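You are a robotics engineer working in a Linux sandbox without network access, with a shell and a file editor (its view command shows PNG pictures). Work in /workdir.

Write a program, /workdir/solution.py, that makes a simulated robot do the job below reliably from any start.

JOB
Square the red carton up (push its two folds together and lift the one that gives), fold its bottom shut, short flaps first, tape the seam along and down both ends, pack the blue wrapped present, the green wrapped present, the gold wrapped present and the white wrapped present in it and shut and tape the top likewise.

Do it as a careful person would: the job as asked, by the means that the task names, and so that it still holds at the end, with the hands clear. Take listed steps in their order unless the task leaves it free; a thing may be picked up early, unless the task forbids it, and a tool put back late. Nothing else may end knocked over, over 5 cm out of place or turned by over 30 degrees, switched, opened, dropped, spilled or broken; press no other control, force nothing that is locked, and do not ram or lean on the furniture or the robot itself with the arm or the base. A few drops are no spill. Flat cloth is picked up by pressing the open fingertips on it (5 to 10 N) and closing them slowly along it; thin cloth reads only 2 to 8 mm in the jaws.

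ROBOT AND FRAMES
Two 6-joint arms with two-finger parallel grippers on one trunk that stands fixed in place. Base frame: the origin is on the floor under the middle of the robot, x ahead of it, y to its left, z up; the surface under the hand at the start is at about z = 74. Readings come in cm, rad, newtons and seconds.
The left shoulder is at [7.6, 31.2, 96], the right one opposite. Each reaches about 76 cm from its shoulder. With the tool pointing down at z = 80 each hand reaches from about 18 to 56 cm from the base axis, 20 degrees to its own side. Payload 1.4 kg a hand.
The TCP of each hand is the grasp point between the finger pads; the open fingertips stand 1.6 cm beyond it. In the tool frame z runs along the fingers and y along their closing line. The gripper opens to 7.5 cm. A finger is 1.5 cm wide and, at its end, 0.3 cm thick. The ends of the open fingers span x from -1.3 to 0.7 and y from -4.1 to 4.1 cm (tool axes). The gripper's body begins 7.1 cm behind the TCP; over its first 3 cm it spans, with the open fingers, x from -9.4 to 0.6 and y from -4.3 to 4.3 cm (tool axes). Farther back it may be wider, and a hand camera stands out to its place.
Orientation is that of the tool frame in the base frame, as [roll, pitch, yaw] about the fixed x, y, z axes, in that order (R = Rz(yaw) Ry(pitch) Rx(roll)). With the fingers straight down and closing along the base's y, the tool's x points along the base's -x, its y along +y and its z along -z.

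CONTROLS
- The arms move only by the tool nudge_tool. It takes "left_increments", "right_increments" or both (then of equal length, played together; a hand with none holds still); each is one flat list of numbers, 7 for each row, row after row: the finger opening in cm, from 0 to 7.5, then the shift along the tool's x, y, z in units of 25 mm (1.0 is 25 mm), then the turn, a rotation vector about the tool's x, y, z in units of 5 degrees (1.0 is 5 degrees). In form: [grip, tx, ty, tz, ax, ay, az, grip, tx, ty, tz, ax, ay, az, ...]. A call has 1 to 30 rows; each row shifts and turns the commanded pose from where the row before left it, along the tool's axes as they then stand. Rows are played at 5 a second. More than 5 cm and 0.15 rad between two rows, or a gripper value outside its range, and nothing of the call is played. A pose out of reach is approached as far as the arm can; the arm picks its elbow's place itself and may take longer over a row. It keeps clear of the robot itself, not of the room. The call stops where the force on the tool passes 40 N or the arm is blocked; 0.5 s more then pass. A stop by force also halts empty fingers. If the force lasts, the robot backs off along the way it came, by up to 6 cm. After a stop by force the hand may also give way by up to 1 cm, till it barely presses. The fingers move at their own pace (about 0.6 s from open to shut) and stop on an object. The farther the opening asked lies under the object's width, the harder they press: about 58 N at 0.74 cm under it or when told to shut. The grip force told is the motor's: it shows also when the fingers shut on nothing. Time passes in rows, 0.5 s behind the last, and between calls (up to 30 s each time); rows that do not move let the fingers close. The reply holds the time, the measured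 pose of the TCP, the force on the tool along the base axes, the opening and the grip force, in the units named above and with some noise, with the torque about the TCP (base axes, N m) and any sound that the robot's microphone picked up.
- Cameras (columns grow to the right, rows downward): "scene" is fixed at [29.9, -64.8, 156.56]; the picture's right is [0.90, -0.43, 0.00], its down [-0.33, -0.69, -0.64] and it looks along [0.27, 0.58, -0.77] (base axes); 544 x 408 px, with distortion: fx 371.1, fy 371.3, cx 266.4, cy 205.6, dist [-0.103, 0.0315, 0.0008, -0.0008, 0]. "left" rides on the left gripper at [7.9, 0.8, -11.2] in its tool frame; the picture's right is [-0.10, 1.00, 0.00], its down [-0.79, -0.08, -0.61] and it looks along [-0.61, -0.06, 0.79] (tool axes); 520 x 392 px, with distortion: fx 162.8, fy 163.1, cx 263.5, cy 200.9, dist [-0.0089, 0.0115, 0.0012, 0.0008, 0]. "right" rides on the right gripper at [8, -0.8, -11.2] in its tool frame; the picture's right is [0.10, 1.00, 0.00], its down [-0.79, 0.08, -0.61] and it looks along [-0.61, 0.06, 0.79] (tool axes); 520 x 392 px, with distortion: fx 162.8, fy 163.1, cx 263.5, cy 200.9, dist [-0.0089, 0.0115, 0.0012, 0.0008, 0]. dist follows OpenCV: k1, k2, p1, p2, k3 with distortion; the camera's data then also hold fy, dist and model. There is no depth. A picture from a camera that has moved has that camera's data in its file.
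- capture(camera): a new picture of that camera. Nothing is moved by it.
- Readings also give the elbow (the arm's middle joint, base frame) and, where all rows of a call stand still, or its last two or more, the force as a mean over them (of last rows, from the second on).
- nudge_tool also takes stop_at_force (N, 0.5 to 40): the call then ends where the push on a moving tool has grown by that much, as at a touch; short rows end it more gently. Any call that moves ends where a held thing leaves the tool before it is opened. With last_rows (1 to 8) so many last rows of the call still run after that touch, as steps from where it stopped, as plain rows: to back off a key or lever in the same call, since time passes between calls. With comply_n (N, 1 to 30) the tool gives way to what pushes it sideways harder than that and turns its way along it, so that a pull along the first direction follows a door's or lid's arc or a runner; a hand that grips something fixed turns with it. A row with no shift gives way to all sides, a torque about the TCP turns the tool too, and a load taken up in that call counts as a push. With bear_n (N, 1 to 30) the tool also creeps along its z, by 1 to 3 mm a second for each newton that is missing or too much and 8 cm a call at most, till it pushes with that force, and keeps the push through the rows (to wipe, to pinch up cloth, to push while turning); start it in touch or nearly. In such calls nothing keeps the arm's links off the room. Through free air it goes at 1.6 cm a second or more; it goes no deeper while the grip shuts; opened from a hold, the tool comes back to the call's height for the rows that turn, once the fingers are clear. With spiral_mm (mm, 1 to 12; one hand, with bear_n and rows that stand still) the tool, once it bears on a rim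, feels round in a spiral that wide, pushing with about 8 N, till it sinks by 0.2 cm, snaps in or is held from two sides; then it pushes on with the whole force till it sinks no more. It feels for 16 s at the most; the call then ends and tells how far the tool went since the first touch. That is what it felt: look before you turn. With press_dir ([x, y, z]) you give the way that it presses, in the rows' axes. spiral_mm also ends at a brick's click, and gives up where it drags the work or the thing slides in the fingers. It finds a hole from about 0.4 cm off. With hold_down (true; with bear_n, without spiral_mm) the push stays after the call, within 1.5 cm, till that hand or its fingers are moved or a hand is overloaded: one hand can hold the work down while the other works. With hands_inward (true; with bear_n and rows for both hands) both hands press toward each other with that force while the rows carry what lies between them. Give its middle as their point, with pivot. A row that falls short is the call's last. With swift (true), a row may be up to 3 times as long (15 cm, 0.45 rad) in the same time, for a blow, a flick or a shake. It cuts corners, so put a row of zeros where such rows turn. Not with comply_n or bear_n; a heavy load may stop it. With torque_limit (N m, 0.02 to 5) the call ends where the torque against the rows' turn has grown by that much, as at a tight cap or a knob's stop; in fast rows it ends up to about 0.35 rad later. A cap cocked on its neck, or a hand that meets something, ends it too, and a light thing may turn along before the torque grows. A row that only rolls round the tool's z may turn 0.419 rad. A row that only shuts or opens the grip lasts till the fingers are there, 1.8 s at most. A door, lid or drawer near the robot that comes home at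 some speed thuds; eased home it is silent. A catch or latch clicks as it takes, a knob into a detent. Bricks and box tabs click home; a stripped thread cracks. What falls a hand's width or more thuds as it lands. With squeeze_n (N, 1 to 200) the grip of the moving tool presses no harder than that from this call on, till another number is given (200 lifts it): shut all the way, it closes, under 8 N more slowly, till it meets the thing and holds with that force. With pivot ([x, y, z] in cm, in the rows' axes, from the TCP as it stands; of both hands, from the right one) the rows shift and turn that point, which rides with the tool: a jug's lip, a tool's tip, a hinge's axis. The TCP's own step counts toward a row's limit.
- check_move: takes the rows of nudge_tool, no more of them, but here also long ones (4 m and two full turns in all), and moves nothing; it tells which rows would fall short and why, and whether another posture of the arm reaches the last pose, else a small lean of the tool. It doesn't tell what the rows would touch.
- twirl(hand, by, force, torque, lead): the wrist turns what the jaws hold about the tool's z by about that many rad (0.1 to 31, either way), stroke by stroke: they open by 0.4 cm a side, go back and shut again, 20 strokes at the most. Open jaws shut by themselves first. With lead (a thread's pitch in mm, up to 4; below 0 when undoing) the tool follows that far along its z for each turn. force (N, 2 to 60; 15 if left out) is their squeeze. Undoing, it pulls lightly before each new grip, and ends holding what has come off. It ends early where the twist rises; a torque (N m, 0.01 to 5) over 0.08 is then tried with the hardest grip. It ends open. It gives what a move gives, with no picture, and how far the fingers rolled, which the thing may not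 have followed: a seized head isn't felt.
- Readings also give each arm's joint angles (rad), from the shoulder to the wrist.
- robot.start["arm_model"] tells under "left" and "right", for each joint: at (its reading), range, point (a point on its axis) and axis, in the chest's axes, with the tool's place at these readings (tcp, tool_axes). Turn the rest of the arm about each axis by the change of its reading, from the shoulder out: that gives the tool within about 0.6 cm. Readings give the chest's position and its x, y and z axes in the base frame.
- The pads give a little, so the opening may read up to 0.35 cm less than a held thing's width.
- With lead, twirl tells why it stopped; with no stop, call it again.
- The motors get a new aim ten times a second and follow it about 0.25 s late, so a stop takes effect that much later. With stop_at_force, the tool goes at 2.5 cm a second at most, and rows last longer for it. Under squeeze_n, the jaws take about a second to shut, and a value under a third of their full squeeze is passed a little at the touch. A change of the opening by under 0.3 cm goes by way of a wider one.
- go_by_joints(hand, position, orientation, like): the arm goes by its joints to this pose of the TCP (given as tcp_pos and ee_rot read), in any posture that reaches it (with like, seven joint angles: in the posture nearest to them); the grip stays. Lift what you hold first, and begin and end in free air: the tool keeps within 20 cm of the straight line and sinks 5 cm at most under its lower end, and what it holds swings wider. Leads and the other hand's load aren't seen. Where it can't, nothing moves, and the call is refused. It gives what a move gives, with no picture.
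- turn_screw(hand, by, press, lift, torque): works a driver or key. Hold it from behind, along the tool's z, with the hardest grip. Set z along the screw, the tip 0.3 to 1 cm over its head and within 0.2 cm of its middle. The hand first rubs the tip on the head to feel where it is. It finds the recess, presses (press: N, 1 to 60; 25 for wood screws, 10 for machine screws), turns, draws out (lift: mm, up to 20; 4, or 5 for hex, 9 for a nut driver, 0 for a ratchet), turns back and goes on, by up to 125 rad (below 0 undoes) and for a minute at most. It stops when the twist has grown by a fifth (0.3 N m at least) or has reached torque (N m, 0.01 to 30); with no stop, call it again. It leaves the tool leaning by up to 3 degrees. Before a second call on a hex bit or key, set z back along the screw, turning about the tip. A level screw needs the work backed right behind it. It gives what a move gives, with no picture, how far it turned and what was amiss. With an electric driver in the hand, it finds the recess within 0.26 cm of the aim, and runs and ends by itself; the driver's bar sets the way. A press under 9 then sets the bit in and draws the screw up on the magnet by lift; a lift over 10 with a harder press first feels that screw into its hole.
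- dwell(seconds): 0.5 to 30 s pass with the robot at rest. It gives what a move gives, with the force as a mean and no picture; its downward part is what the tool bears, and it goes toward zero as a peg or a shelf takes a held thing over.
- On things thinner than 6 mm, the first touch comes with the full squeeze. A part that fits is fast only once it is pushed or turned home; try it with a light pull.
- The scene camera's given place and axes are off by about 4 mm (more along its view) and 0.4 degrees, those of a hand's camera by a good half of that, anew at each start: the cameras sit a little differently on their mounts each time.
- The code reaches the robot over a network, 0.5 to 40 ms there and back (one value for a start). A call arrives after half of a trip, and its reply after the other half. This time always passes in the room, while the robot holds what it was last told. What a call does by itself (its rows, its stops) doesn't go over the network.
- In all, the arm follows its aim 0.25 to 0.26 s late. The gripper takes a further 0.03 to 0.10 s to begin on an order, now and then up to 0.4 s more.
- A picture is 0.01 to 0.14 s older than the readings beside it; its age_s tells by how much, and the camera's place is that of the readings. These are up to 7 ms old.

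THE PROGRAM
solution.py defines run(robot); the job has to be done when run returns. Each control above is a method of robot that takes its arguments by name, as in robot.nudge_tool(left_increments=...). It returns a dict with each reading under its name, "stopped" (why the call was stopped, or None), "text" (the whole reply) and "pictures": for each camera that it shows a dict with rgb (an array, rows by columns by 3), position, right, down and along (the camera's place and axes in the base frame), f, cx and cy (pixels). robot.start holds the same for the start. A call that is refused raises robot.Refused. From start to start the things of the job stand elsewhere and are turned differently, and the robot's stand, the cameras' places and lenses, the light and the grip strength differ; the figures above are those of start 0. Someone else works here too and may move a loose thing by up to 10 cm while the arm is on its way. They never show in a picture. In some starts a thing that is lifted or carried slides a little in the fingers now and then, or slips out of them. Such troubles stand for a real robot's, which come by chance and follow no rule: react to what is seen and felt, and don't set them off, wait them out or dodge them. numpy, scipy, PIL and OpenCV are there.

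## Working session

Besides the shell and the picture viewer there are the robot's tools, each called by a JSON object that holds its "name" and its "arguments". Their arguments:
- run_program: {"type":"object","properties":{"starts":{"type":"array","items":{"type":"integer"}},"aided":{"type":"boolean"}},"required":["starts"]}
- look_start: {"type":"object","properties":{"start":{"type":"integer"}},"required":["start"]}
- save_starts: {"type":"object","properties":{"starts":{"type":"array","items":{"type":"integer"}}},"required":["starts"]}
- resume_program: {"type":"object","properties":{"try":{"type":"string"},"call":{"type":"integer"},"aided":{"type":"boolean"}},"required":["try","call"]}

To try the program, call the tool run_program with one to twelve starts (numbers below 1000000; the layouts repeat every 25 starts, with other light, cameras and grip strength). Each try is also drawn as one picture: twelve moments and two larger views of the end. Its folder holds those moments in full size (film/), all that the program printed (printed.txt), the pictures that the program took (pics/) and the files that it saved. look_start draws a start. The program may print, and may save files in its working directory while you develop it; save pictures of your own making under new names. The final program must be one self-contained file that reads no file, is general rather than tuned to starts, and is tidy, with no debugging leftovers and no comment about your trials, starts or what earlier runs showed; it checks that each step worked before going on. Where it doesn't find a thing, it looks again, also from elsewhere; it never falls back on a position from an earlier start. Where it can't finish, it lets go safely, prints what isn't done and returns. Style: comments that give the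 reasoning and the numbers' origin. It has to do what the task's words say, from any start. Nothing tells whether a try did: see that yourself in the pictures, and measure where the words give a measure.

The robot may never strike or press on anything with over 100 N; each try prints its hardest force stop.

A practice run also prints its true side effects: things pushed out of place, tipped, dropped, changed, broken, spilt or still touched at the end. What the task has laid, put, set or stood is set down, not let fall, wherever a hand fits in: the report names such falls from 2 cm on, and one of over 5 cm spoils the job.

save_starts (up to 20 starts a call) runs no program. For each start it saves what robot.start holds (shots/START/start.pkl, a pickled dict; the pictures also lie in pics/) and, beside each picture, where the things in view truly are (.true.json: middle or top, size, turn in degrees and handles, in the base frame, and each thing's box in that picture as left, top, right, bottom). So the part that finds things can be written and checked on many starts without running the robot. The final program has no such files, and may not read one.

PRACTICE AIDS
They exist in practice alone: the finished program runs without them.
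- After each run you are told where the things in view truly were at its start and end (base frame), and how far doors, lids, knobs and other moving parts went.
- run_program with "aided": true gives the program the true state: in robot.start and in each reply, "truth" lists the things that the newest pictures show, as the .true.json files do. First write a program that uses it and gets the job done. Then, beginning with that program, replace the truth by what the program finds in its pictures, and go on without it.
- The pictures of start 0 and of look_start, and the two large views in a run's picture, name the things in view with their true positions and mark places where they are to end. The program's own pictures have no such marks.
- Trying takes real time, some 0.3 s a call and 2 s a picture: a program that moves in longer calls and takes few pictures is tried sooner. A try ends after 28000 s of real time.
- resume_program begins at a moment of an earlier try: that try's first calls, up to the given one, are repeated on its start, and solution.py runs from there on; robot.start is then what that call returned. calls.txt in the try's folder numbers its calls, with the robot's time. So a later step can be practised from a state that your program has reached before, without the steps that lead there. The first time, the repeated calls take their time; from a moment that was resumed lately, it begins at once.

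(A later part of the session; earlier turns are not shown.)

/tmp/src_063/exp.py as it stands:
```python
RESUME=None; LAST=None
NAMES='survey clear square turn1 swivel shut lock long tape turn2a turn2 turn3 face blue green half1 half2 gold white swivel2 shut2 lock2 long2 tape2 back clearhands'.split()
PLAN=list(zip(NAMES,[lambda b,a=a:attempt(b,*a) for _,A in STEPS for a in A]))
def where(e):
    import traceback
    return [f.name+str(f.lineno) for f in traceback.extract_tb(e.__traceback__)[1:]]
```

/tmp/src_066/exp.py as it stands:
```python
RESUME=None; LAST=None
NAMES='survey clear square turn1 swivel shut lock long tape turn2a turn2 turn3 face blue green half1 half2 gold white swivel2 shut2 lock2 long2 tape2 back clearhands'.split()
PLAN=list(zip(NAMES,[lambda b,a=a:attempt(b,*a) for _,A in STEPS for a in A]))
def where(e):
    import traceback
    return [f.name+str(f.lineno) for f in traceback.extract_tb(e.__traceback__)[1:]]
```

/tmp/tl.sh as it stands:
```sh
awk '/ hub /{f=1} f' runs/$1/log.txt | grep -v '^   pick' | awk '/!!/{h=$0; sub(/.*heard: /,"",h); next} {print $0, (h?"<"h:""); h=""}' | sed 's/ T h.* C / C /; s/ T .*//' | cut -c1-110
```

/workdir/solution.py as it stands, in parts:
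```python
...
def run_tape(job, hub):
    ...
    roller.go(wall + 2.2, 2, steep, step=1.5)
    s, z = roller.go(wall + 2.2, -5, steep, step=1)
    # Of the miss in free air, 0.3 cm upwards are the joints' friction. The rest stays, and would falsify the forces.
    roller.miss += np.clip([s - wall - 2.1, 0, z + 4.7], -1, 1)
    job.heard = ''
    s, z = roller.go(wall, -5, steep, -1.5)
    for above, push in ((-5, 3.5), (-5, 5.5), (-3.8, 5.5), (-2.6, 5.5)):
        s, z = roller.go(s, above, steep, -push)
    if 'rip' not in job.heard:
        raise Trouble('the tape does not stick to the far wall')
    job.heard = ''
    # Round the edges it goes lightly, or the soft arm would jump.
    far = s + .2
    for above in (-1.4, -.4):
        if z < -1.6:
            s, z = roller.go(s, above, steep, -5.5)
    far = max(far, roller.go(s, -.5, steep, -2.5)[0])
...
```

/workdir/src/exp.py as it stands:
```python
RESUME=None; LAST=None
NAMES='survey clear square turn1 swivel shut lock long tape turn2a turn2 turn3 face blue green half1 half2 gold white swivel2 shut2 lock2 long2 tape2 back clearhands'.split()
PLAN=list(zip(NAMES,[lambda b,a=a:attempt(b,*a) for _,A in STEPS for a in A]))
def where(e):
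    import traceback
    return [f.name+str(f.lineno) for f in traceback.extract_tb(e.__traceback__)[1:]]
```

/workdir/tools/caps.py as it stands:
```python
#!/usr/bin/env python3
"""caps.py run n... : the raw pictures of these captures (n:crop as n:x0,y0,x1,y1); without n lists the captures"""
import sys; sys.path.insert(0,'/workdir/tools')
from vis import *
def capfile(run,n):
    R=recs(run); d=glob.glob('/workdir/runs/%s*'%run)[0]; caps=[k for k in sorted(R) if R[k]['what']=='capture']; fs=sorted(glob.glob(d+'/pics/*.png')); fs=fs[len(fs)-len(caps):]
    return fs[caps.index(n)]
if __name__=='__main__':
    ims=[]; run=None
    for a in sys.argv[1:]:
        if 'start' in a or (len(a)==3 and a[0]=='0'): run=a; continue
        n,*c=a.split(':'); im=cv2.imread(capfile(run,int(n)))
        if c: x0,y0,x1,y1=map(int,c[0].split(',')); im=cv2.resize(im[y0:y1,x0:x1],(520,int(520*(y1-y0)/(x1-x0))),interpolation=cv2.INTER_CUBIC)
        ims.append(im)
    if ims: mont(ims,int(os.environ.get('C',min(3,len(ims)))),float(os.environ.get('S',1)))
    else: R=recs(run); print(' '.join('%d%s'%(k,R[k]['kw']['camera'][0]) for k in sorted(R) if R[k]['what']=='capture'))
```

View /workdir/runs/075_start159/film.png

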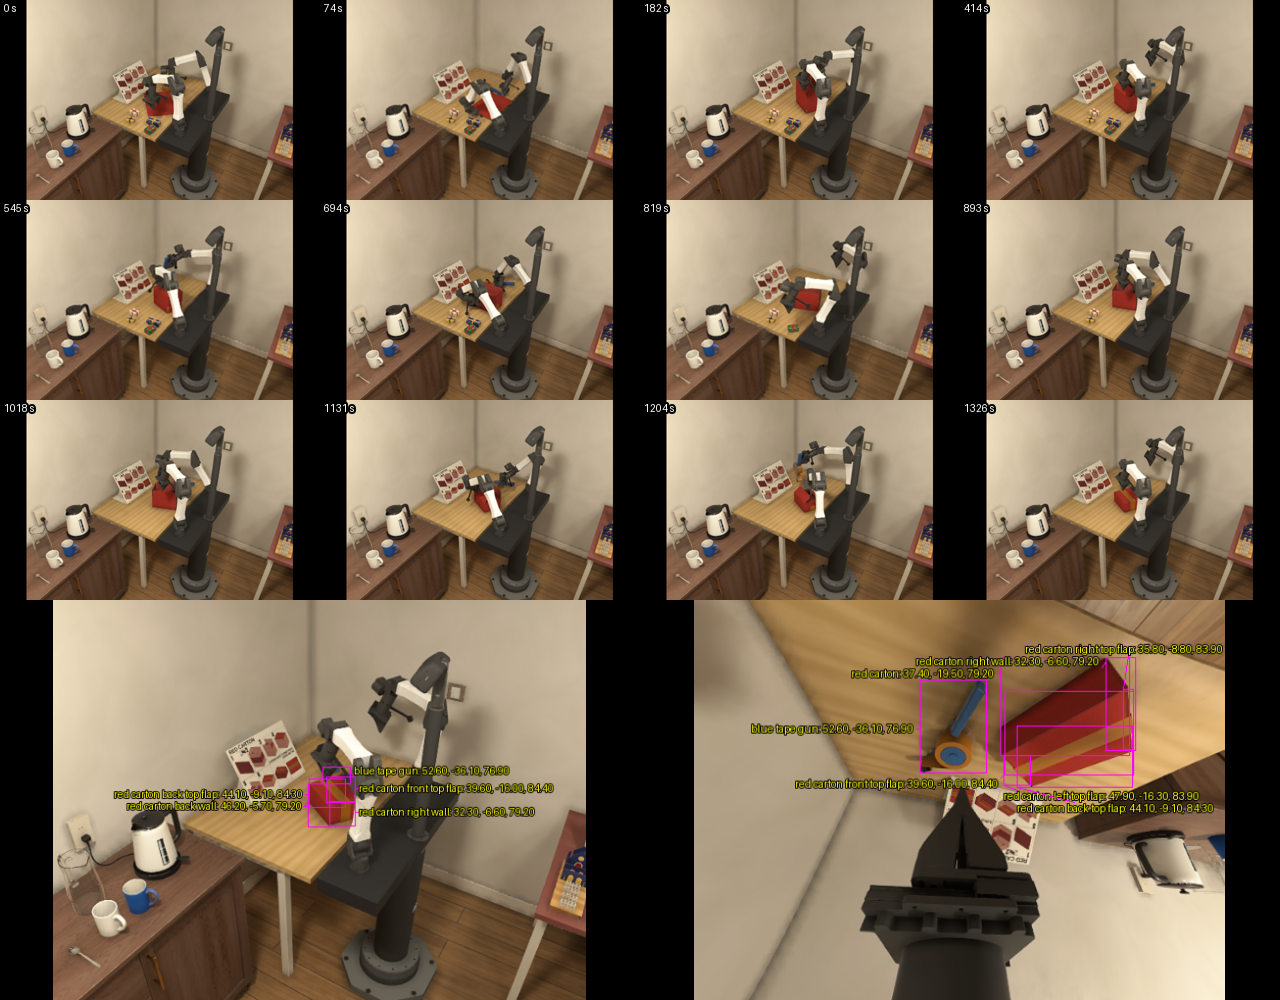

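```bash
cd /workdir; bash /tmp/tl.sh 075_start159 | grep -E 'aim 1[1-4]|RETRY|hub' | head -40; python3 /tmp/edge.py 075; for R in runs/075_*; do echo -n "${R: -3} "; awk '/ hub /{printf " | "} /!!.*heard/{h=$0; sub(/.*heard: /,"",h); next} / aim /{ if(h~/snap/) printf "snap@%s,%s,%s ",$3,$4,$5} {h=""}' $R/log.txt; echo; done
```

```text
175 hub 0.86 16844   
186 aim 14.8 2.0 g74 at 14.9,-0.1,1.8 F 0.0,0.5,0.3  
187 aim 14.8 -5.0 g74 at 14.9,0.0,-4.6 F 0.5,1.6,-1.2  
188 aim 12.6 -5.0 g74 at 12.6,-0.1,-5.1 F -1.3,0.8,-0.4  
189 aim 12.6 -5.0 g74 at 12.4,-0.0,-5.1 F -3.2,1.0,-0.7  
190 aim 12.4 -5.0 g74 at 12.2,0.0,-5.1 F -5.0,1.2,-1.3  
191 aim 12.2 -3.8 g74 at 12.2,0.0,-4.2 F -5.6,0.0,0.0  
192 aim 12.2 -2.6 g74 at 12.2,0.1,-3.1 F -5.9,-0.4,0.5  
192 RETRY the tape does not stick to the far wall ['tape1990', 'run_tape1918']  
217 hub 0.93 16757   
228 aim 14.8 2.0 g74 at 14.9,0.1,1.9 F 0.0,0.3,0.3  
229 aim 14.8 -5.0 g74 at 15.0,0.1,-4.7 F 0.2,0.8,-0.7  
230 aim 12.6 -5.0 g74 at 12.5,0.0,-5.0 F -1.5,0.2,-0.1  
231 aim 12.5 -5.0 g74 at 12.3,0.1,-5.0 F -3.5,-0.0,-0.2  
232 aim 12.3 -5.0 g74 at 12.1,0.2,-5.0 F -5.4,-0.4,-0.1  
233 aim 12.1 -3.8 g74 at 12.2,-0.1,-3.9 F -6.0,-0.9,0.7  
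234 aim 12.2 -2.6 g74 at 12.2,-0.1,-2.8 F -6.1,-1.0,1.1  
234 RETRY the tape does not stick to the far wall ['tape1990', 'run_tape1918']  
259 hub 0.99 16780   
270 aim 14.8 2.0 g74 at 15.0,-0.1,2.0 F 0.0,0.2,0.5  
271 aim 14.8 -5.0 g74 at 15.1,0.2,-4.4 F 0.5,1.1,-1.1  
272 aim 12.6 -5.0 g74 at 12.7,0.1,-5.1 F -1.6,0.1,-0.0  
273 aim 12.7 -5.0 g74 at 12.5,0.2,-5.1 F -3.4,0.1,-0.4  
274 aim 12.5 -5.0 g74 at 12.3,0.2,-5.1 F -5.5,-0.3,-0.5  
275 aim 12.3 -3.8 g74 at 12.3,0.0,-4.1 F -5.9,-0.7,0.3  <rip']
276 aim 12.3 -2.6 g74 at 12.3,-0.1,-3.1 F -6.2,-1.1,1.0  
277 aim 12.3 -1.4 g74 at 12.3,-0.1,-1.8 F -6.1,-0.8,0.8  <rip']
278 aim 12.3 -0.4 g74 at 12.3,-0.1,-0.7 F -5.9,-0.5,0.5  
279 aim 12.3 -0.5 g74 at 12.6,-0.0,-0.5 F -2.7,0.1,-0.5  
280 aim 12.6 0.0 g74 at 12.5,-0.1,0.1 F -1.9,0.6,-0.7  
281 aim 12.6 0.4 g74 at 12.0,-0.0,0.5 F -1.4,1.0,-1.1  
282 aim 12.6 0.8 g74 at 12.0,-0.0,0.8 F -1.5,0.8,-0.9  
283 aim 12.6 1.2 g74 at 11.6,0.1,1.2 F -1.2,0.8,-1.1  
284 aim 12.6 1.6 g74 at 10.9,0.1,1.4 F -0.8,0.4,-0.9  
394 RETRY the blue present has slipped from the hand ['pack2368', 'travel410', 'play310']  <   !! 393 ['stoppe
652 hub 0.99 16889   
669 aim 14.8 2.0 g74 at 15.0,-0.0,2.0 F -0.6,1.4,2.0  
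670 aim 14.8 -5.0 g74 at 15.0,-0.1,-5.2 F -1.0,0.6,2.9  
671 aim 12.6 -5.0 g74 at 12.9,-0.2,-5.0 F -3.2,-0.3,4.0  
672 aim 12.9 -5.0 g74 at 12.7,-0.2,-5.1 F -4.5,0.7,2.8  
075_start148 0 wall 12.4,-0.9 pre 10.4,1.7 F-1.7 top 9.7,1.2 d 3.4 maxz 1.7 r|||||||||r|r|r 
075_start148 1 wall 12.4,-1.0 pre 10.5,1.7 F-1.9 top 9.6,1.2 d 3.6 maxz 1.7 r|||||||||r|r|r 
075_start149 0 wall 11.8,-1.0 pre 9.9,1.8 F-2.3 top 9.1,1.2 d 3.5 maxz 1.8 r||||||||||r||r 
075_start149 1 wall 12.1,-1.1 pre 10.1,1.6 F-2.3 top 9.3,1.0 d 3.5 maxz 1.6 r|||||||||r|r| 
075_start150 0 wall 12.1,-1.0 pre 9.7,1.2 F-1.5 top 9.3,0.7 d 3.3 maxz 1.2 ||||||||r|r| 
075_start150 1 wall 12.1,-0.9 pre 10.1,1.5 F-1.9 top 9.7,1.1 d 3.1 maxz 1.5 r|||||||||r||r 
075_start151 0 wall 12.2,-0.8 pre 10.1,1.4 F-1.1 top 9.8,0.9 d 2.9 maxz 1.4 ||||||||r|r| 
075_start151 1 wall 12.2,-1.0 pre 10.3,1.7 F-2.2 top 9.8,1.2 d 3.3 maxz 1.7 r|||||||||r|r| 
075_start152 0 wall 12.5,-1.0 pre 10.3,1.4 F-1.5 top 10.0,1.0 d 3.2 maxz 1.5 |||||||||r|r|r 
075_start152 1 wall 12.4,-1.0 pre 10.6,1.8 F-2.1 top 10.0,1.4 d 3.4 maxz 1.8 r||||||||||r|r|r 
075_start153 0 wall 12.3,-0.8 pre 10.3,1.7 F-1.8 top 9.9,1.4 d 3.3 maxz 1.7 r|||||||||r|r| 
075_start153 1 wall 12.2,-1.1 pre 10.7,2.1 F-4.0 top 9.0,2.1 d 4.5 maxz 2.4 ||||||||||||r|r||r 
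075_start154 0 wall 12.0,-0.9 pre 9.9,1.4 F-1.3 top 9.4,0.9 d 3.2 maxz 1.4 ||||||||r|r| 
075_start154 1 wall 12.0,-0.8 pre 10.3,1.7 F-1.0 top 9.5,1.1 d 3.1 maxz 1.7 r|||||||||r|r| 
075_start155 0 wall 12.2,-0.7 pre 10.2,1.4 F-1.0 top 9.7,1.1 d 3.1 maxz 1.4 ||||||||r|r| 
075_start155 1 wall 12.1,-0.9 pre 10.3,1.8 F-1.8 top 9.8,1.3 d 3.2 maxz 1.9 r||||||||||r|r| 
075_start156 0 wall 12.3,-0.9 pre 10.1,1.5 F-2.0 top 9.7,1.2 d 3.3 maxz 1.6 r|||||||||r|r|r 
075_start156 1 wall 12.6,-0.9 pre 10.4,1.4 F-1.4 top 9.8,0.9 d 3.3 maxz 1.4 |||||||||r|r|r 
075_start157 0 wall 11.9,-0.9 pre 10.1,1.6 F-1.5 top 9.5,1.2 d 3.2 maxz 1.6 ||||||||r||r 
075_start157 1 wall 12.6,-0.9 pre 10.3,1.6 F-1.9 top 9.8,1.1 d 3.4 maxz 1.6 |||||||||r|r|r 
075_start158 0 wall 12.3,-0.4 pre 10.3,1.0 F-0.4 top 9.9,0.5 d 2.6 maxz 1.0 r||||||||r| 
075_start158 1 wall 12.3,-1.1 pre 10.2,1.5 F-1.7 top 9.6,1.0 d 3.4 maxz 1.5 r|||||||||r|r| 
075_start159 2 wall 12.3,-0.7 pre 10.1,1.5 F-1.6 top 9.6,1.0 d 3.2 maxz 1.5 ||||||||r|r|r 
148  | snap@-12.4,-4.6,g50  | snap@12.4,-3.8,g74 snap@-12.3,-4.6,g50 
149  | snap@-13.0,-4.7,g50  | snap@-12.4,-4.9,g42 snap@-12.4,-4.9,g50 
150  | snap@-12.4,-5.1,g54  | snap@-12.6,-4.8,g50 
151  | snap@-12.3,-4.9,g50  | snap@12.2,-3.8,g74 snap@-12.6,-4.7,g50 
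152  | snap@-12.1,-4.8,g50  | snap@12.4,-3.8,g74 snap@-12.4,-4.7,g50 
153  | snap@-12.4,-4.5,g50  | snap@12.2,-2.6,g74 snap@-12.9,-4.0,g50 
154  | snap@-12.5,-5.0,g50  | snap@12.1,-3.8,g74 snap@-12.6,-4.8,g42 snap@-12.6,-4.8,g50 
155  | snap@-12.5,-4.9,g50  | snap@12.2,-3.8,g74 snap@-12.7,-4.7,g50 
156  | snap@-12.3,-4.7,g50  | snap@-12.0,-4.8,g46 snap@-16.0,5.0,g46 
157  | snap@-12.6,-4.7,g50  | snap@-12.0,-4.7,g50 
158  | snap@-11.7,-5.2,g50  | snap@-12.4,-4.8,g50 
159  |  |  | snap@-12.5,-4.6,g50  | snap@-12.5,-4.4,g50 Traceback (most recent call last):
  File "/tmp/edge.py", line 18, in <module>
    j=min(j for j,e in enumerate(s) if j>i and e[3][2]<-5)
ValueError: min() iterable argument is empty
```

```bash
cd /workdir; cp solution.py /tmp/sol_075.py; cp -r src /tmp/src_075; grep '^==' runs/075_start159/log.txt | tr '\n' ' '; sed -i "1s/.*/RESUME=('075_start159','tape'); LAST='tape'/" src/exp.py; cat src/[a-z]_*.py src/dev.py src/exp.py | sed "s/    if 'rip' not in job.heard:/    if False:/" > solution.py
```

```text
== survey 0 t0 == clear 17 t18 == square 17 t18 == turn1 69 t122 == swivel 83 t155 == shut 98 t182 == lock 113 t236 == long 133 t274 == tape 150 t324 == turn2a 330 t601 == turn2 344 t632 == turn3 356 t660 == face 370 t694 == blue 384 t715 == green 431 t792 == half1 470 t856 == half2 484 t870 == gold 498 t893 == white 536 t954 == swivel2 572 t1013 == shut2 586 t1029 == lock2 603 t1083 == long2 623 t1120 == tape2 640 t1170 == back 729 t1302 == clearhands 741 t1323 == end 743 t1326 
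```

{"name": "resume_program", "arguments": {"try": "075_start159", "call": 150, "aided": true}}

```text
start 159: the program ran to its end; ended at 754 s after 295 calls; force stops 0; side effects: none; picture: runs/076_start159/film.png
truly, at the start (base frame, cm): red carton middle [43.4, -3.9, 74.2], turned -49.0 degrees; wrapped present middle [36.2, 18.9, 75.9], turned 5.0 degrees; red carton inside top [40.0, -6.9, 82.3], turned -49.0 degrees; wrapped present middle [33.4, 28.3, 76.0], turned -98.0 degrees; wrapped present middle [54.6, 26.7, 75.7], turned -165.0 degrees; wrapped present middle [58.3, 16.7, 76.0], turned -10.0 degrees; red carton left bottom flap middle [34.8, -7.4, 74.8], turned to 0.0 degrees (shut 90.0, open 0.0); red carton front bottom flap middle [36.5, -9.9, 74.2], turned to 0.0 degrees (shut 90.0, open 0.0); red carton left wall middle [41.4, -1.7, 74.8], turned to 2.0 degrees (shut 90.0, open 0.0); red carton back bottom flap middle [47.0, -22.0, 75.1], turned to 0.0 degrees (shut 90.0, open 0.0); red carton left top flap middle [48.0, 4.1, 74.8], turned to 0.0 degrees (shut 90.0, open 0.0); red carton back wall middle [53.9, -16.0, 75.1], turned to 178.0 degrees (shut 90.0, open 0.0); red carton front top flap middle [50.3, 2.1, 74.2], turned to 0.0 degrees (shut 90.0, open 0.0); red carton back top flap middle [60.7, -10.0, 75.1], turned to 0.0 degrees (shut 90.0, open 0.0); blue tape gun middle [51.9, -36.0, 76.9], turned -15.0 degrees
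truly, at the end (base frame, cm): red carton middle [45.6, -6.4, 87.1], turned 146.0 degrees; wrapped present middle [36.2, 18.9, 75.9], turned 5.0 degrees; red carton inside top [41.1, -13.2, 91.6], turned 146.0 degrees; wrapped present middle [33.4, 28.3, 76.0], turned -98.0 degrees; wrapped present middle [54.6, 26.7, 75.7], turned -165.0 degrees; wrapped present middle [58.3, 16.7, 76.0], turned -10.0 degrees; red carton back bottom flap middle [39.1, -16.8, 92.2], turned to 89.9 degrees (shut 90.0, open 0.0); red carton back wall middle [36.8, -20.2, 87.1], turned to 89.0 degrees (shut 90.0, open 0.0); red carton right bottom flap middle [35.3, -9.2, 91.8], turned to 90.0 degrees (shut 90.0, open 0.0); red carton right wall middle [31.9, -7.1, 87.1], turned to 91.0 degrees (shut 90.0, open 0.0); red carton left bottom flap middle [47.1, -17.3, 91.8], turned to 90.0 degrees (shut 90.0, open 0.0); red carton front bottom flap middle [43.4, -9.7, 92.2], turned to 90.3 degrees (shut 90.0, open 0.0); red carton left wall middle [50.5, -19.5, 87.1], turned to 91.0 degrees (shut 90.0, open 0.0); red carton back top flap middle [36.9, -20.0, 78.0], turned to 2.0 degrees (shut 90.0, open 0.0); red carton right top flap middle [31.9, -7.1, 78.4], turned to 0.4 degrees (shut 90.0, open 0.0); blue tape gun middle [46.8, -50.0, 76.9], turned 31.0 degrees
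truly, parts that move: red carton left bottom flap turns from 90 (shut) to 0 (open) degrees: 0 at the start, 0 to 120.7 on the way, 90 at the end; red carton front bottom flap turns from 90 (shut) to 0 (open) degrees: 0 at the start, 0 to 90.3 on the way, 90.3 at the end; red carton left wall turns from 90 (shut) to 0 (open) degrees: 2 at the start, 2 to 135 on the way, 91 at the end; red carton back bottom flap turns from 90 (shut) to 0 (open) degrees: 0 at the start, -1.1 to 90.3 on the way, 89.9 at the end; red carton left top flap turns from 90 (shut) to 0 (open) degrees: 0 at the start, -0.2 to 0 on the way, -0.2 at the end; red carton back wall turns from 90 (shut) to 0 (open) degrees: 178 at the start, 45 to 178 on the way, 89 at the end; red carton front top flap turns from 90 (shut) to 0 (open) degrees: 0 at the start, -1.9 to 7.3 on the way, -0.5 at the end; red carton back top flap turns from 90 (shut) to 0 (open) degrees: 0 at the start, -1.9 to 5.7 on the way, 2 at the end
```

```bash
cd /workdir; awk '/ hub /{f=1} f' runs/076*/log.txt | grep -v '^   pick' | awk '/!!/{h=$0; sub(/.*heard: /,"",h); next} {print $0, (h?"<"h:""); h=""}' | sed 's/ T [0-9].*//' | cut -c1-120 | grep -v flatten | head -42
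```

```text
175 hub 0.86 17318 T h0.6 c1.0 C -0.3,0.2,0.0
178 see 40.1,-12.9,87.0/-32 r88 f52,85,51,85 q0.65 l -0.5,-1.6,1.6,-5.4,-3.0,-0.1
185 see 40.0,-12.8,87.0/-34 r90 f90,90,90,90 q0.74 l -0.5,-1.7,1.3,-5.2,-3.0,-0.0
186 aim 14.8 2.0 g74 at 15.0,-0.1,2.0 F 0.1,0.2,0.0 T h1.2 c1.7 C -0.6,-0.4,0.0 
187 aim 14.8 -5.0 g74 at 14.8,0.0,-4.5 F 0.6,1.4,-1.4 T h1.2 c1.7 C -0.6,-0.4,0.0 
188 aim 12.6 -5.0 g74 at 12.6,-0.2,-5.1 F -1.2,1.0,-0.6 T h1.0 c1.4 C -0.6,-0.4,0.0 
189 aim 12.6 -5.0 g74 at 12.4,-0.1,-5.2 F -3.1,0.6,-0.6 T h1.1 c1.5 C -0.6,-0.4,0.0 
190 aim 12.4 -5.0 g74 at 12.2,-0.0,-5.2 F -5.0,0.6,-0.5 T h1.1 c1.5 C -0.6,-0.4,0.0 
191 aim 12.2 -3.8 g74 at 12.2,0.2,-4.2 F -5.6,-0.3,0.3 T h1.2 c1.7 C -0.6,-0.4,0.0 
192 aim 12.2 -2.6 g74 at 12.2,0.1,-3.1 F -5.9,-0.7,1.0 T h1.2 c1.6 C -0.6,-0.4,0.0 
193 aim 12.2 -1.4 g74 at 12.2,0.1,-1.9 F -5.9,-0.5,0.9 T h1.2 c1.6 C -0.6,-0.4,0.0 
194 aim 12.2 -0.4 g74 at 12.2,0.0,-0.8 F -5.8,-0.3,0.8 T h1.2 c1.6 C -0.6,-0.4,0.0 
195 aim 12.2 -0.5 g74 at 12.5,0.0,-0.7 F -2.9,-0.2,0.4 T h1.1 c1.6 C -0.6,-0.4,0.0 
196 aim 12.5 0.0 g74 at 12.5,-0.1,-0.5 F -2.5,-0.5,0.6 T h1.1 c1.4 C -0.6,-0.4,0.0 
197 aim 12.5 0.4 g74 at 12.5,-0.1,0.1 F -2.3,-0.1,0.3 T h1.1 c1.4 C -0.6,-0.4,0.0 
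198 aim 12.5 0.8 g74 at 12.4,-0.1,0.5 F -2.1,0.3,0.1 T h1.1 c1.4 C -0.6,-0.4,0.0 
199 aim 12.5 1.2 g74 at 11.8,0.2,1.1 F -1.4,0.1,-0.3 T h1.1 c1.7 C -0.6,-0.4,0.0 
200 aim 12.5 1.6 g74 at 11.3,0.3,1.4 F -1.2,-0.6,-0.0 T h1.2 c1.8 C -0.6,-0.4,0.0 
201 aim 12.5 2.0 g74 at 11.0,0.3,1.6 F -1.2,-1.0,0.3 T h1.2 c1.7 C -0.6,-0.4,0.0 
202 aim 10.3 1.4 g74 at 10.2,0.2,1.7 F 0.4,-0.5,-1.5 T h1.0 c1.6 C -0.6,-0.4,0.0 
203 aim 10.4 1.7 g74 at 9.5,-0.0,1.4 F -0.2,-0.9,-6.0 T h0.9 c1.5 C -0.6,-0.4,0.0 
204 aim 9.0 1.4 g74 at 8.3,0.0,1.4 F -0.2,-0.9,-5.8 T h0.9 c1.6 C -0.6,-0.5,0.0 
205 aim 7.5 1.4 g74 at 6.9,0.0,1.4 F -0.3,-0.8,-5.9 T h0.9 c1.6 C -0.6,-0.5,0.0 
206 aim 6.0 1.4 g74 at 5.3,0.1,1.5 F -0.1,-1.0,-5.7 T h0.8 c1.5 C -0.6,-0.5,0.0 
211 aim 3.5 1.5 g66 at 3.0,-0.4,1.5 F 0.4,0.6,-7.0 T h0.6 c1.2 C -0.6,-0.7,0.0 
212 aim 1.0 1.5 g62 at 0.7,-0.1,1.5 F 0.0,0.5,-6.7 T h0.7 c1.3 C -0.6,-0.7,0.0 
213 aim -1.5 1.5 g57 at -1.5,-0.2,1.5 F 0.0,0.8,-6.9 T h0.7 c1.2 C -0.6,-0.7,0.0 
214 aim -4.0 1.5 g53 at -4.1,-0.2,1.5 F 1.0,2.4,-8.0 T h0.6 c1.1 C -0.6,-0.6,0.0 
215 aim -6.5 1.5 g48 at -6.4,-0.2,1.5 F 1.0,2.4,-7.8 T h0.5 c1.0 C -0.6,-0.6,0.0 
216 aim -8.5 1.5 g45 at -8.7,0.1,1.5 F 0.6,1.7,-7.0 T h0.6 c1.1 C -0.6,-0.6,0.0 
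217 aim -9.5 1.5 g43 at -9.9,0.2,1.4 F 0.7,1.6,-6.9 T h0.6 c1.2 C -0.6,-0.6,0.0 
218 aim -9.8 1.5 g42 at -9.9,0.1,1.7 F 0.7,1.0,-3.3 T h0.5 c1.1 C -0.6,-0.6,0.0 
219 aim -10.3 1.5 g42 at -10.2,0.0,1.6 F -0.2,-0.2,-2.6 T h0.4 c1.0 C -0.6,-0.6,0.0 
220 aim -10.8 1.5 g42 at -10.7,-0.0,1.6 F -0.0,0.1,-3.2 T h0.3 c1.0 C -0.6,-0.6,0.0 
221 aim -11.3 1.5 g42 at -11.0,-0.0,1.6 F -0.5,-0.4,-2.9 T h0.4 c1.0 C -0.6,-0.6,0.0 
222 aim -11.8 1.5 g42 at -11.5,-0.1,1.6 F -0.6,-0.5,-3.0 T h0.3 c1.0 C -0.6,-0.6,0.0 
223 aim -12.3 1.5 g42 at -12.9,0.0,0.4 F 0.5,-0.1,-1.4 T h0.4 c1.1 C -0.6,-0.6,0.0 
224 aim -12.8 1.5 g42 at -13.5,-0.2,-0.2 F -1.0,-2.0,1.2 T h0.4 c1.0 C -0.6,-0.6,0.0 
225 aim -12.6 -0.8 g42 at -12.8,-0.1,-1.1 F 3.2,1.6,-0.8 T h0.4 c1.0 C -0.6,-0.6,0.0 
227 aim -12.8 -0.9 g42 at -12.7,-0.2,-1.5 F 3.7,0.1,0.3 T h0.5 c1.1 C -0.5,-0.6,0.0 
228 aim -12.8 -0.9 g42 at -12.4,-0.4,-1.5 F 5.2,0.8,0.3 T h0.6 c1.1 C -0.3,-0.6,0.0 
229 aim -12.8 -1.8 g42 at -12.5,-0.1,-2.3 F 6.0,1.5,-0.7 T h0.9 c1.4 C -0.3,-0.6,0.0 
```

```bash
cd /workdir; grep -E 'RETRY| hub |aim 12.[0-9] -3.8|   tape' runs/076*/log.txt | sed 's/ T [0-9].*//' | cut -c1-110; for R in runs/072_* runs/066_* runs/063_*; do awk -v r=${R: -3} '/ hub /{h=$3} / aim .* -3.8 g74/{for(i=1;i<=NF;i++) if($i~/^h-?[0-9]/){printf "%s hub%s %s %s Cy%s", r,h,$i,$(i+1),$(i+3); f=1}} f&&/ aim -6.5/{for(i=1;i<=NF;i++) if($i~/^h-?[0-9]/) printf " end %s %s",$i,$(i+1); print ""; f=0} f&&/RETRY/{print " FAIL"; f=0}' $R/log.txt; done | sed 's/Cy[^,]*,\([^,]*\),[^ ]*/Cy\1/' | column -c 170
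```

```text
175 hub 0.86 17318 T h0.6 c1.0 C -0.3,0.2,0.0
191 aim 12.2 -3.8 g74 at 12.2,0.2,-4.2 F -5.6,-0.3,0.3 T h1.2 c1.7 C -0.6,-0.4,0.0
254 RETRY the tape does not hold the flaps ['tape1995', 'check_tape1970']
286 hub 0.93 17168 T h0.7 c1.0 C -0.4,0.2,0.0
303 aim 12.2 -3.8 g74 at 12.2,0.1,-4.0 F -6.0,-1.5,1.0 T h1.0 c1.3 C -0.5,-0.3,0.0
355 RETRY the tape broke ['tape1993']
374 hub 0.99 17472 T h1.3 c1.0 C -0.4,-0.1,0.0
390 aim 12.5 -3.8 g74 at 12.5,0.1,-4.1 F -6.3,-2.3,2.1 T h1.1 c1.0 C -0.4,-0.2,0.0
   tape along the seam 37 37
   tape down the end 5 5bash: column: command not found
```

```bash
cd /workdir; for R in runs/072_* runs/066_* runs/063_*; do awk -v r=${R: -3} '/ hub /{h=$3} / aim .* -3.8 g74/{for(i=1;i<=NF;i++) if($i~/^h-?[0-9]/){printf "%s %s %s %s Cy%s", r,h,$i,$(i+1),$(i+3); f=1}} f&&/ aim -6.5/{for(i=1;i<=NF;i++) if($i~/^h-?[0-9]/) printf " end %s",$(i+1); print ""; f=0} f&&/RETRY/{print " FAIL"; f=0}' $R/log.txt; done | sed 's/Cy[^,]*,\([^,]*\),[^ ]*/Cy\1/' | paste - - - ; awk '/^286 hub/{f=1} /^355/{f=0} f' runs/076*/log.txt | awk '/!!/{h=$0; sub(/.*heard: /,"",h); next} /aim/{print $3,$4,$7,$11,$12, (h?"<"h:""); h=""}' | paste - - -
```

```text
136 0.99 h-0.3 c-0.4 Cy0.2 end c-0.1	136 0.99 h-0.5 c-0.7 Cy0.3 end c-0.4	137 0.98 h0.4 c0.3 Cy-0.7 end c-0.1
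137 0.92 h-0.7 c-0.3 Cy-0.3 end c-0.4	138 0.86 h-0.3 c0.4 Cy0.4 FAIL	138 0.99 h-0.7 c-0.9 Cy0.3 end c-0.6
139 0.99 h0.7 c0.5 Cy-0.3 end c0.3	139 0.99 h0.3 c0.4 Cy-0.2 end c0.3	140 0.98 h-0.4 c-0.5 Cy0.4 end c-0.4
140 0.99 h-0.6 c-0.7 Cy0.5 end c-0.5	141 0.99 h-0.2 c-0.3 Cy-0.7 end c-0.2	141 0.99 h-0.3 c-0.4 Cy-0.7 end c-0.1
143 0.90 h0.2 c0.7 Cy0.1 end c0.3	143 0.99 h0.6 c0.4 Cy0.0 end c0.3	143 0.99 h0.2 c0.1 Cy0.1 end c0.0
144 0.92 h0.4 c0.7 Cy-0.8 end c0.7	144 0.94 h0.1 c0.1 Cy-0.5 end c0.4	144 0.88 h-0.6 c0.3 Cy-0.4 FAIL
144 0.98 h-0.6 c-0.6 Cy-0.4 end c-0.4	144 0.98 h-0.3 c-0.2 Cy-0.4 FAIL	144 0.92 h-0.4 c0.1 Cy-0.5 FAIL
144 0.98 h-0.1 c-0.0 Cy-0.5 end c0.3	144 0.89 h-0.5 c0.2 Cy-0.4 end c0.3	145 0.93 h0.2 c0.5 Cy-0.3 end c0.2
145 0.99 h-0.5 c-0.6 Cy-0.2 end c-0.6	146 0.98 h0.8 c0.7 Cy-0.9 end c0.4	146 0.98 h-0.1 c-0.2 Cy-0.7 end c0.0
147 0.98 h-0.1 c-0.2 Cy-0.0 end c-0.3	147 0.98 h-0.0 c-0.1 Cy0.1 end c0.1	124 0.98 h0.0 c-0.1 Cy0.2 end c-0.1
125 0.99 h0.2 c0.1 Cy-0.8 end c0.1	125 0.89 h0.1 c0.4 Cy-0.6 end c0.5	125 0.99 h0.0 c-0.3 Cy-0.4 end c-0.2
126 0.99 h0.2 c0.1 Cy0.1 end c-0.1	126 0.99 h0.0 c-0.1 Cy0.1 end c-0.3	127 0.98 h-0.5 c-0.4 Cy0.1 end c-0.3
127 0.98 h-1.1 c-1.0 Cy0.2 end c-0.8	128 0.98 h-0.7 c-0.7 Cy0.8 end c-0.6	128 0.99 h-1.4 c-1.3 Cy0.7 end c-1.0
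129 0.92 h-0.2 c0.3 Cy0.7 end c0.1	130 0.99 h0.6 c0.5 Cy-0.2 end c0.4	131 0.97 h0.4 c0.2 Cy0.1 end c0.1
131 0.99 h-0.1 c-0.3 Cy0.1 end c0.0	131 0.99 h0.1 c-0.2 Cy0.3 end c0.4	132 0.99 h-0.5 c-0.7 Cy0.5 end c-0.6
132 0.98 h-1.1 c-1.3 Cy0.4 end c-1.0	133 0.98 h-0.2 c-0.3 Cy0.2 end c-0.5	133 0.99 h0.3 c-0.2 Cy0.2 end c-0.3
134 0.93 h0.9 c1.2 Cy-0.4 FAIL	134 0.83 h0.5 c0.7 Cy-0.3 end c0.5	135 0.99 h-0.1 c-0.2 Cy-0.4 end c-0.2
135 0.99 h-0.2 c-0.2 Cy-0.4 end c-0.1	112 0.98 h0.4 c0.5 Cy-0.5 end c0.3	112 0.98 h0.3 c0.2 Cy-0.2 end c-0.0
113 0.99 h-0.2 c-0.2 Cy0.7 end c-0.2	114 0.98 h0.6 c0.4 Cy-0.0 end c0.3	114 0.97 h-0.0 c-0.2 Cy0.1 end c-0.4
115 0.99 h0.2 c0.1 Cy-0.0 end c0.2	115 0.92 h-0.4 c-0.2 Cy-0.0 end c-0.1	116 0.99 h-0.4 c-0.6 Cy-0.1 end c-0.3
116 0.99 h-0.2 c-0.4 Cy-0.0 end c-0.4	118 0.94 h0.4 c0.6 Cy0.0 end c0.5	119 0.99 h-0.4 c-0.5 Cy-0.3 end c-0.6
119 0.85 h-1.1 c-0.5 Cy-0.2 end c-0.4	121 0.99 h0.3 c0.3 Cy-0.5 end c0.3	121 0.99 h0.1 c-0.1 Cy-0.5 end c-0.1
122 0.99 h-0.3 c-0.1 Cy0.4 end c-0.3	122 0.98 h-0.2 c-0.3 Cy0.5 end c-0.5	123 0.98 h0.2 c0.2 Cy0.2 end c0.2
123 0.99 h1.0 c0.7 Cy0.4 end c0.6		
14.8 2.0 15.0,-0.2,1.8 h1.2 c1.5 	14.8 -5.0 15.1,-0.1,-4.6 h1.1 c1.4 	12.6 -5.0 12.6,0.1,-5.1 h1.2 c1.5 
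12.6 -5.0 12.4,0.2,-5.1 h1.2 c1.5 	12.4 -5.0 12.2,0.2,-5.1 h1.1 c1.4 	12.2 -3.8 12.2,0.1,-4.0 h1.0 c1.3 
12.2 -2.6 12.2,-0.0,-2.8 h1.0 c1.2 <rip']	12.2 -1.4 12.2,-0.0,-1.7 h1.0 c1.2 <rip']	12.2 -0.4 12.3,-0.0,-0.7 h1.1 c1.3 
12.3 -0.5 12.5,-0.1,-0.5 h1.0 c1.2 	12.5 0.0 12.5,0.0,0.2 h1.0 c1.3 	12.5 0.4 12.2,0.0,0.5 h1.0 c1.4 
12.5 0.8 12.1,-0.0,0.8 h0.9 c1.4 	12.5 1.2 11.9,-0.1,1.2 h1.0 c1.4 	12.5 1.6 11.6,-0.1,1.5 h1.0 c1.3 
12.5 2.0 10.7,-0.2,1.7 h1.0 c1.3 	10.3 1.4 10.2,0.3,1.6 h1.2 c1.7 	10.4 1.6 9.2,-0.1,1.2 h1.1 c1.5 
9.0 1.2 8.4,0.1,1.2 h0.9 c1.4 	7.5 1.2 6.9,-0.0,1.2 h0.8 c1.2 	6.0 1.2 5.5,0.0,1.2 h0.9 c1.3 
3.5 1.2 2.7,0.3,1.3 h0.8 c1.3 	1.0 1.3 0.1,0.3,1.3 h0.6 c1.2 <snap']	-1.5 1.3 -2.1,-0.1,1.3 h0.2 c0.8 <rip']
-4.0 1.3 -4.4,-0.1,1.3 h0.2 c0.7 <rip']	-6.5 1.3 -7.2,-0.1,1.3 h0.1 c0.6 <rip']	-8.5 1.3 -8.9,-0.0,1.3 h0.0 c0.5 <rip']
-9.5 1.3 -9.9,-0.0,1.3 h-0.0 c0.5 <rip']	-9.8 1.3 -9.9,-0.1,1.5 h0.0 c0.5 	-10.3 1.3 -10.3,-0.1,1.4 h-0.1 c0.5 
-10.8 1.3 -10.7,-0.1,1.5 h0.0 c0.6 	-11.3 1.3 -11.1,-0.1,1.4 h0.0 c0.5 	-11.8 1.3 -12.2,-0.1,0.7 h0.1 c0.6 
-12.3 1.3 -13.0,-0.4,-0.2 h0.1 c0.6 	-12.6 -1.0 -12.5,-0.2,-1.3 h0.3 c0.7 	-12.5 -1.1 -12.4,-0.3,-1.6 h0.4 c0.8 <rip']
-12.5 -1.1 -12.3,-0.3,-1.7 h0.6 c0.9 	-12.5 -2.0 -12.3,-0.1,-2.5 h0.7 c1.2 	-12.5 -2.9 -12.4,0.1,-3.4 h0.8 c1.2 
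-12.5 -3.8 -12.4,0.1,-4.3 h0.8 c1.2 	-12.5 -4.6 -12.4,0.1,-4.9 h0.7 c1.2 	-12.5 -4.6 -12.4,0.4,-4.8 h0.7 c1.2 
-12.5 -4.6 -12.4,0.2,-4.8 h0.5 c0.9 <snap']	-15.5 -4.2 -15.8,0.2,-4.5 h0.2 c0.7 	-16.5 5.0 -16.9,0.3,4.6 h0.2 c0.8 
```

```bash
cd /workdir; python3 tools/caps.py 075_start159 | tr ' ' '\n' | grep -E '^(17|18|64|65|66).[a-z]' | tr '\n' ' '; python3 tools/caps.py 075_start159 171 175 184 185 652 >/dev/null; cat tools/fitview.py | head -30
```

```text
171r 175r 177s 178l 184s 185l 640r 643r 648r 652r 654s 655l 657s 658l 660s 661l 667s 668l #!/usr/bin/env python3
"""fitview.py run n... : the views with the expected (or, with F=1, the next known) outline"""
import sys; sys.path.insert(0,'/workdir/tools')
from vis import *
run=sys.argv[1]; ims=[]
for group in sys.argv[2:]:
    ns=[int(n) for n in group.split(',')]; js=[replay_view(run,n) for n in ns]; j=js[0][0]; vs=[v for _,v in js]
    for v in vs: j.hide_things(v)
    share,c,e=j.match(vs,[j.carton],np.r_[1,1,3,3,[4]*4,np.zeros(4)]); print(ns,'%.2f'%share,c.numbers)
    ims+=[draw(v,c.solid,border=v.border(v.carton_mask())) for v in vs]
mont(ims,2,float(os.environ.get('S',1)))
```

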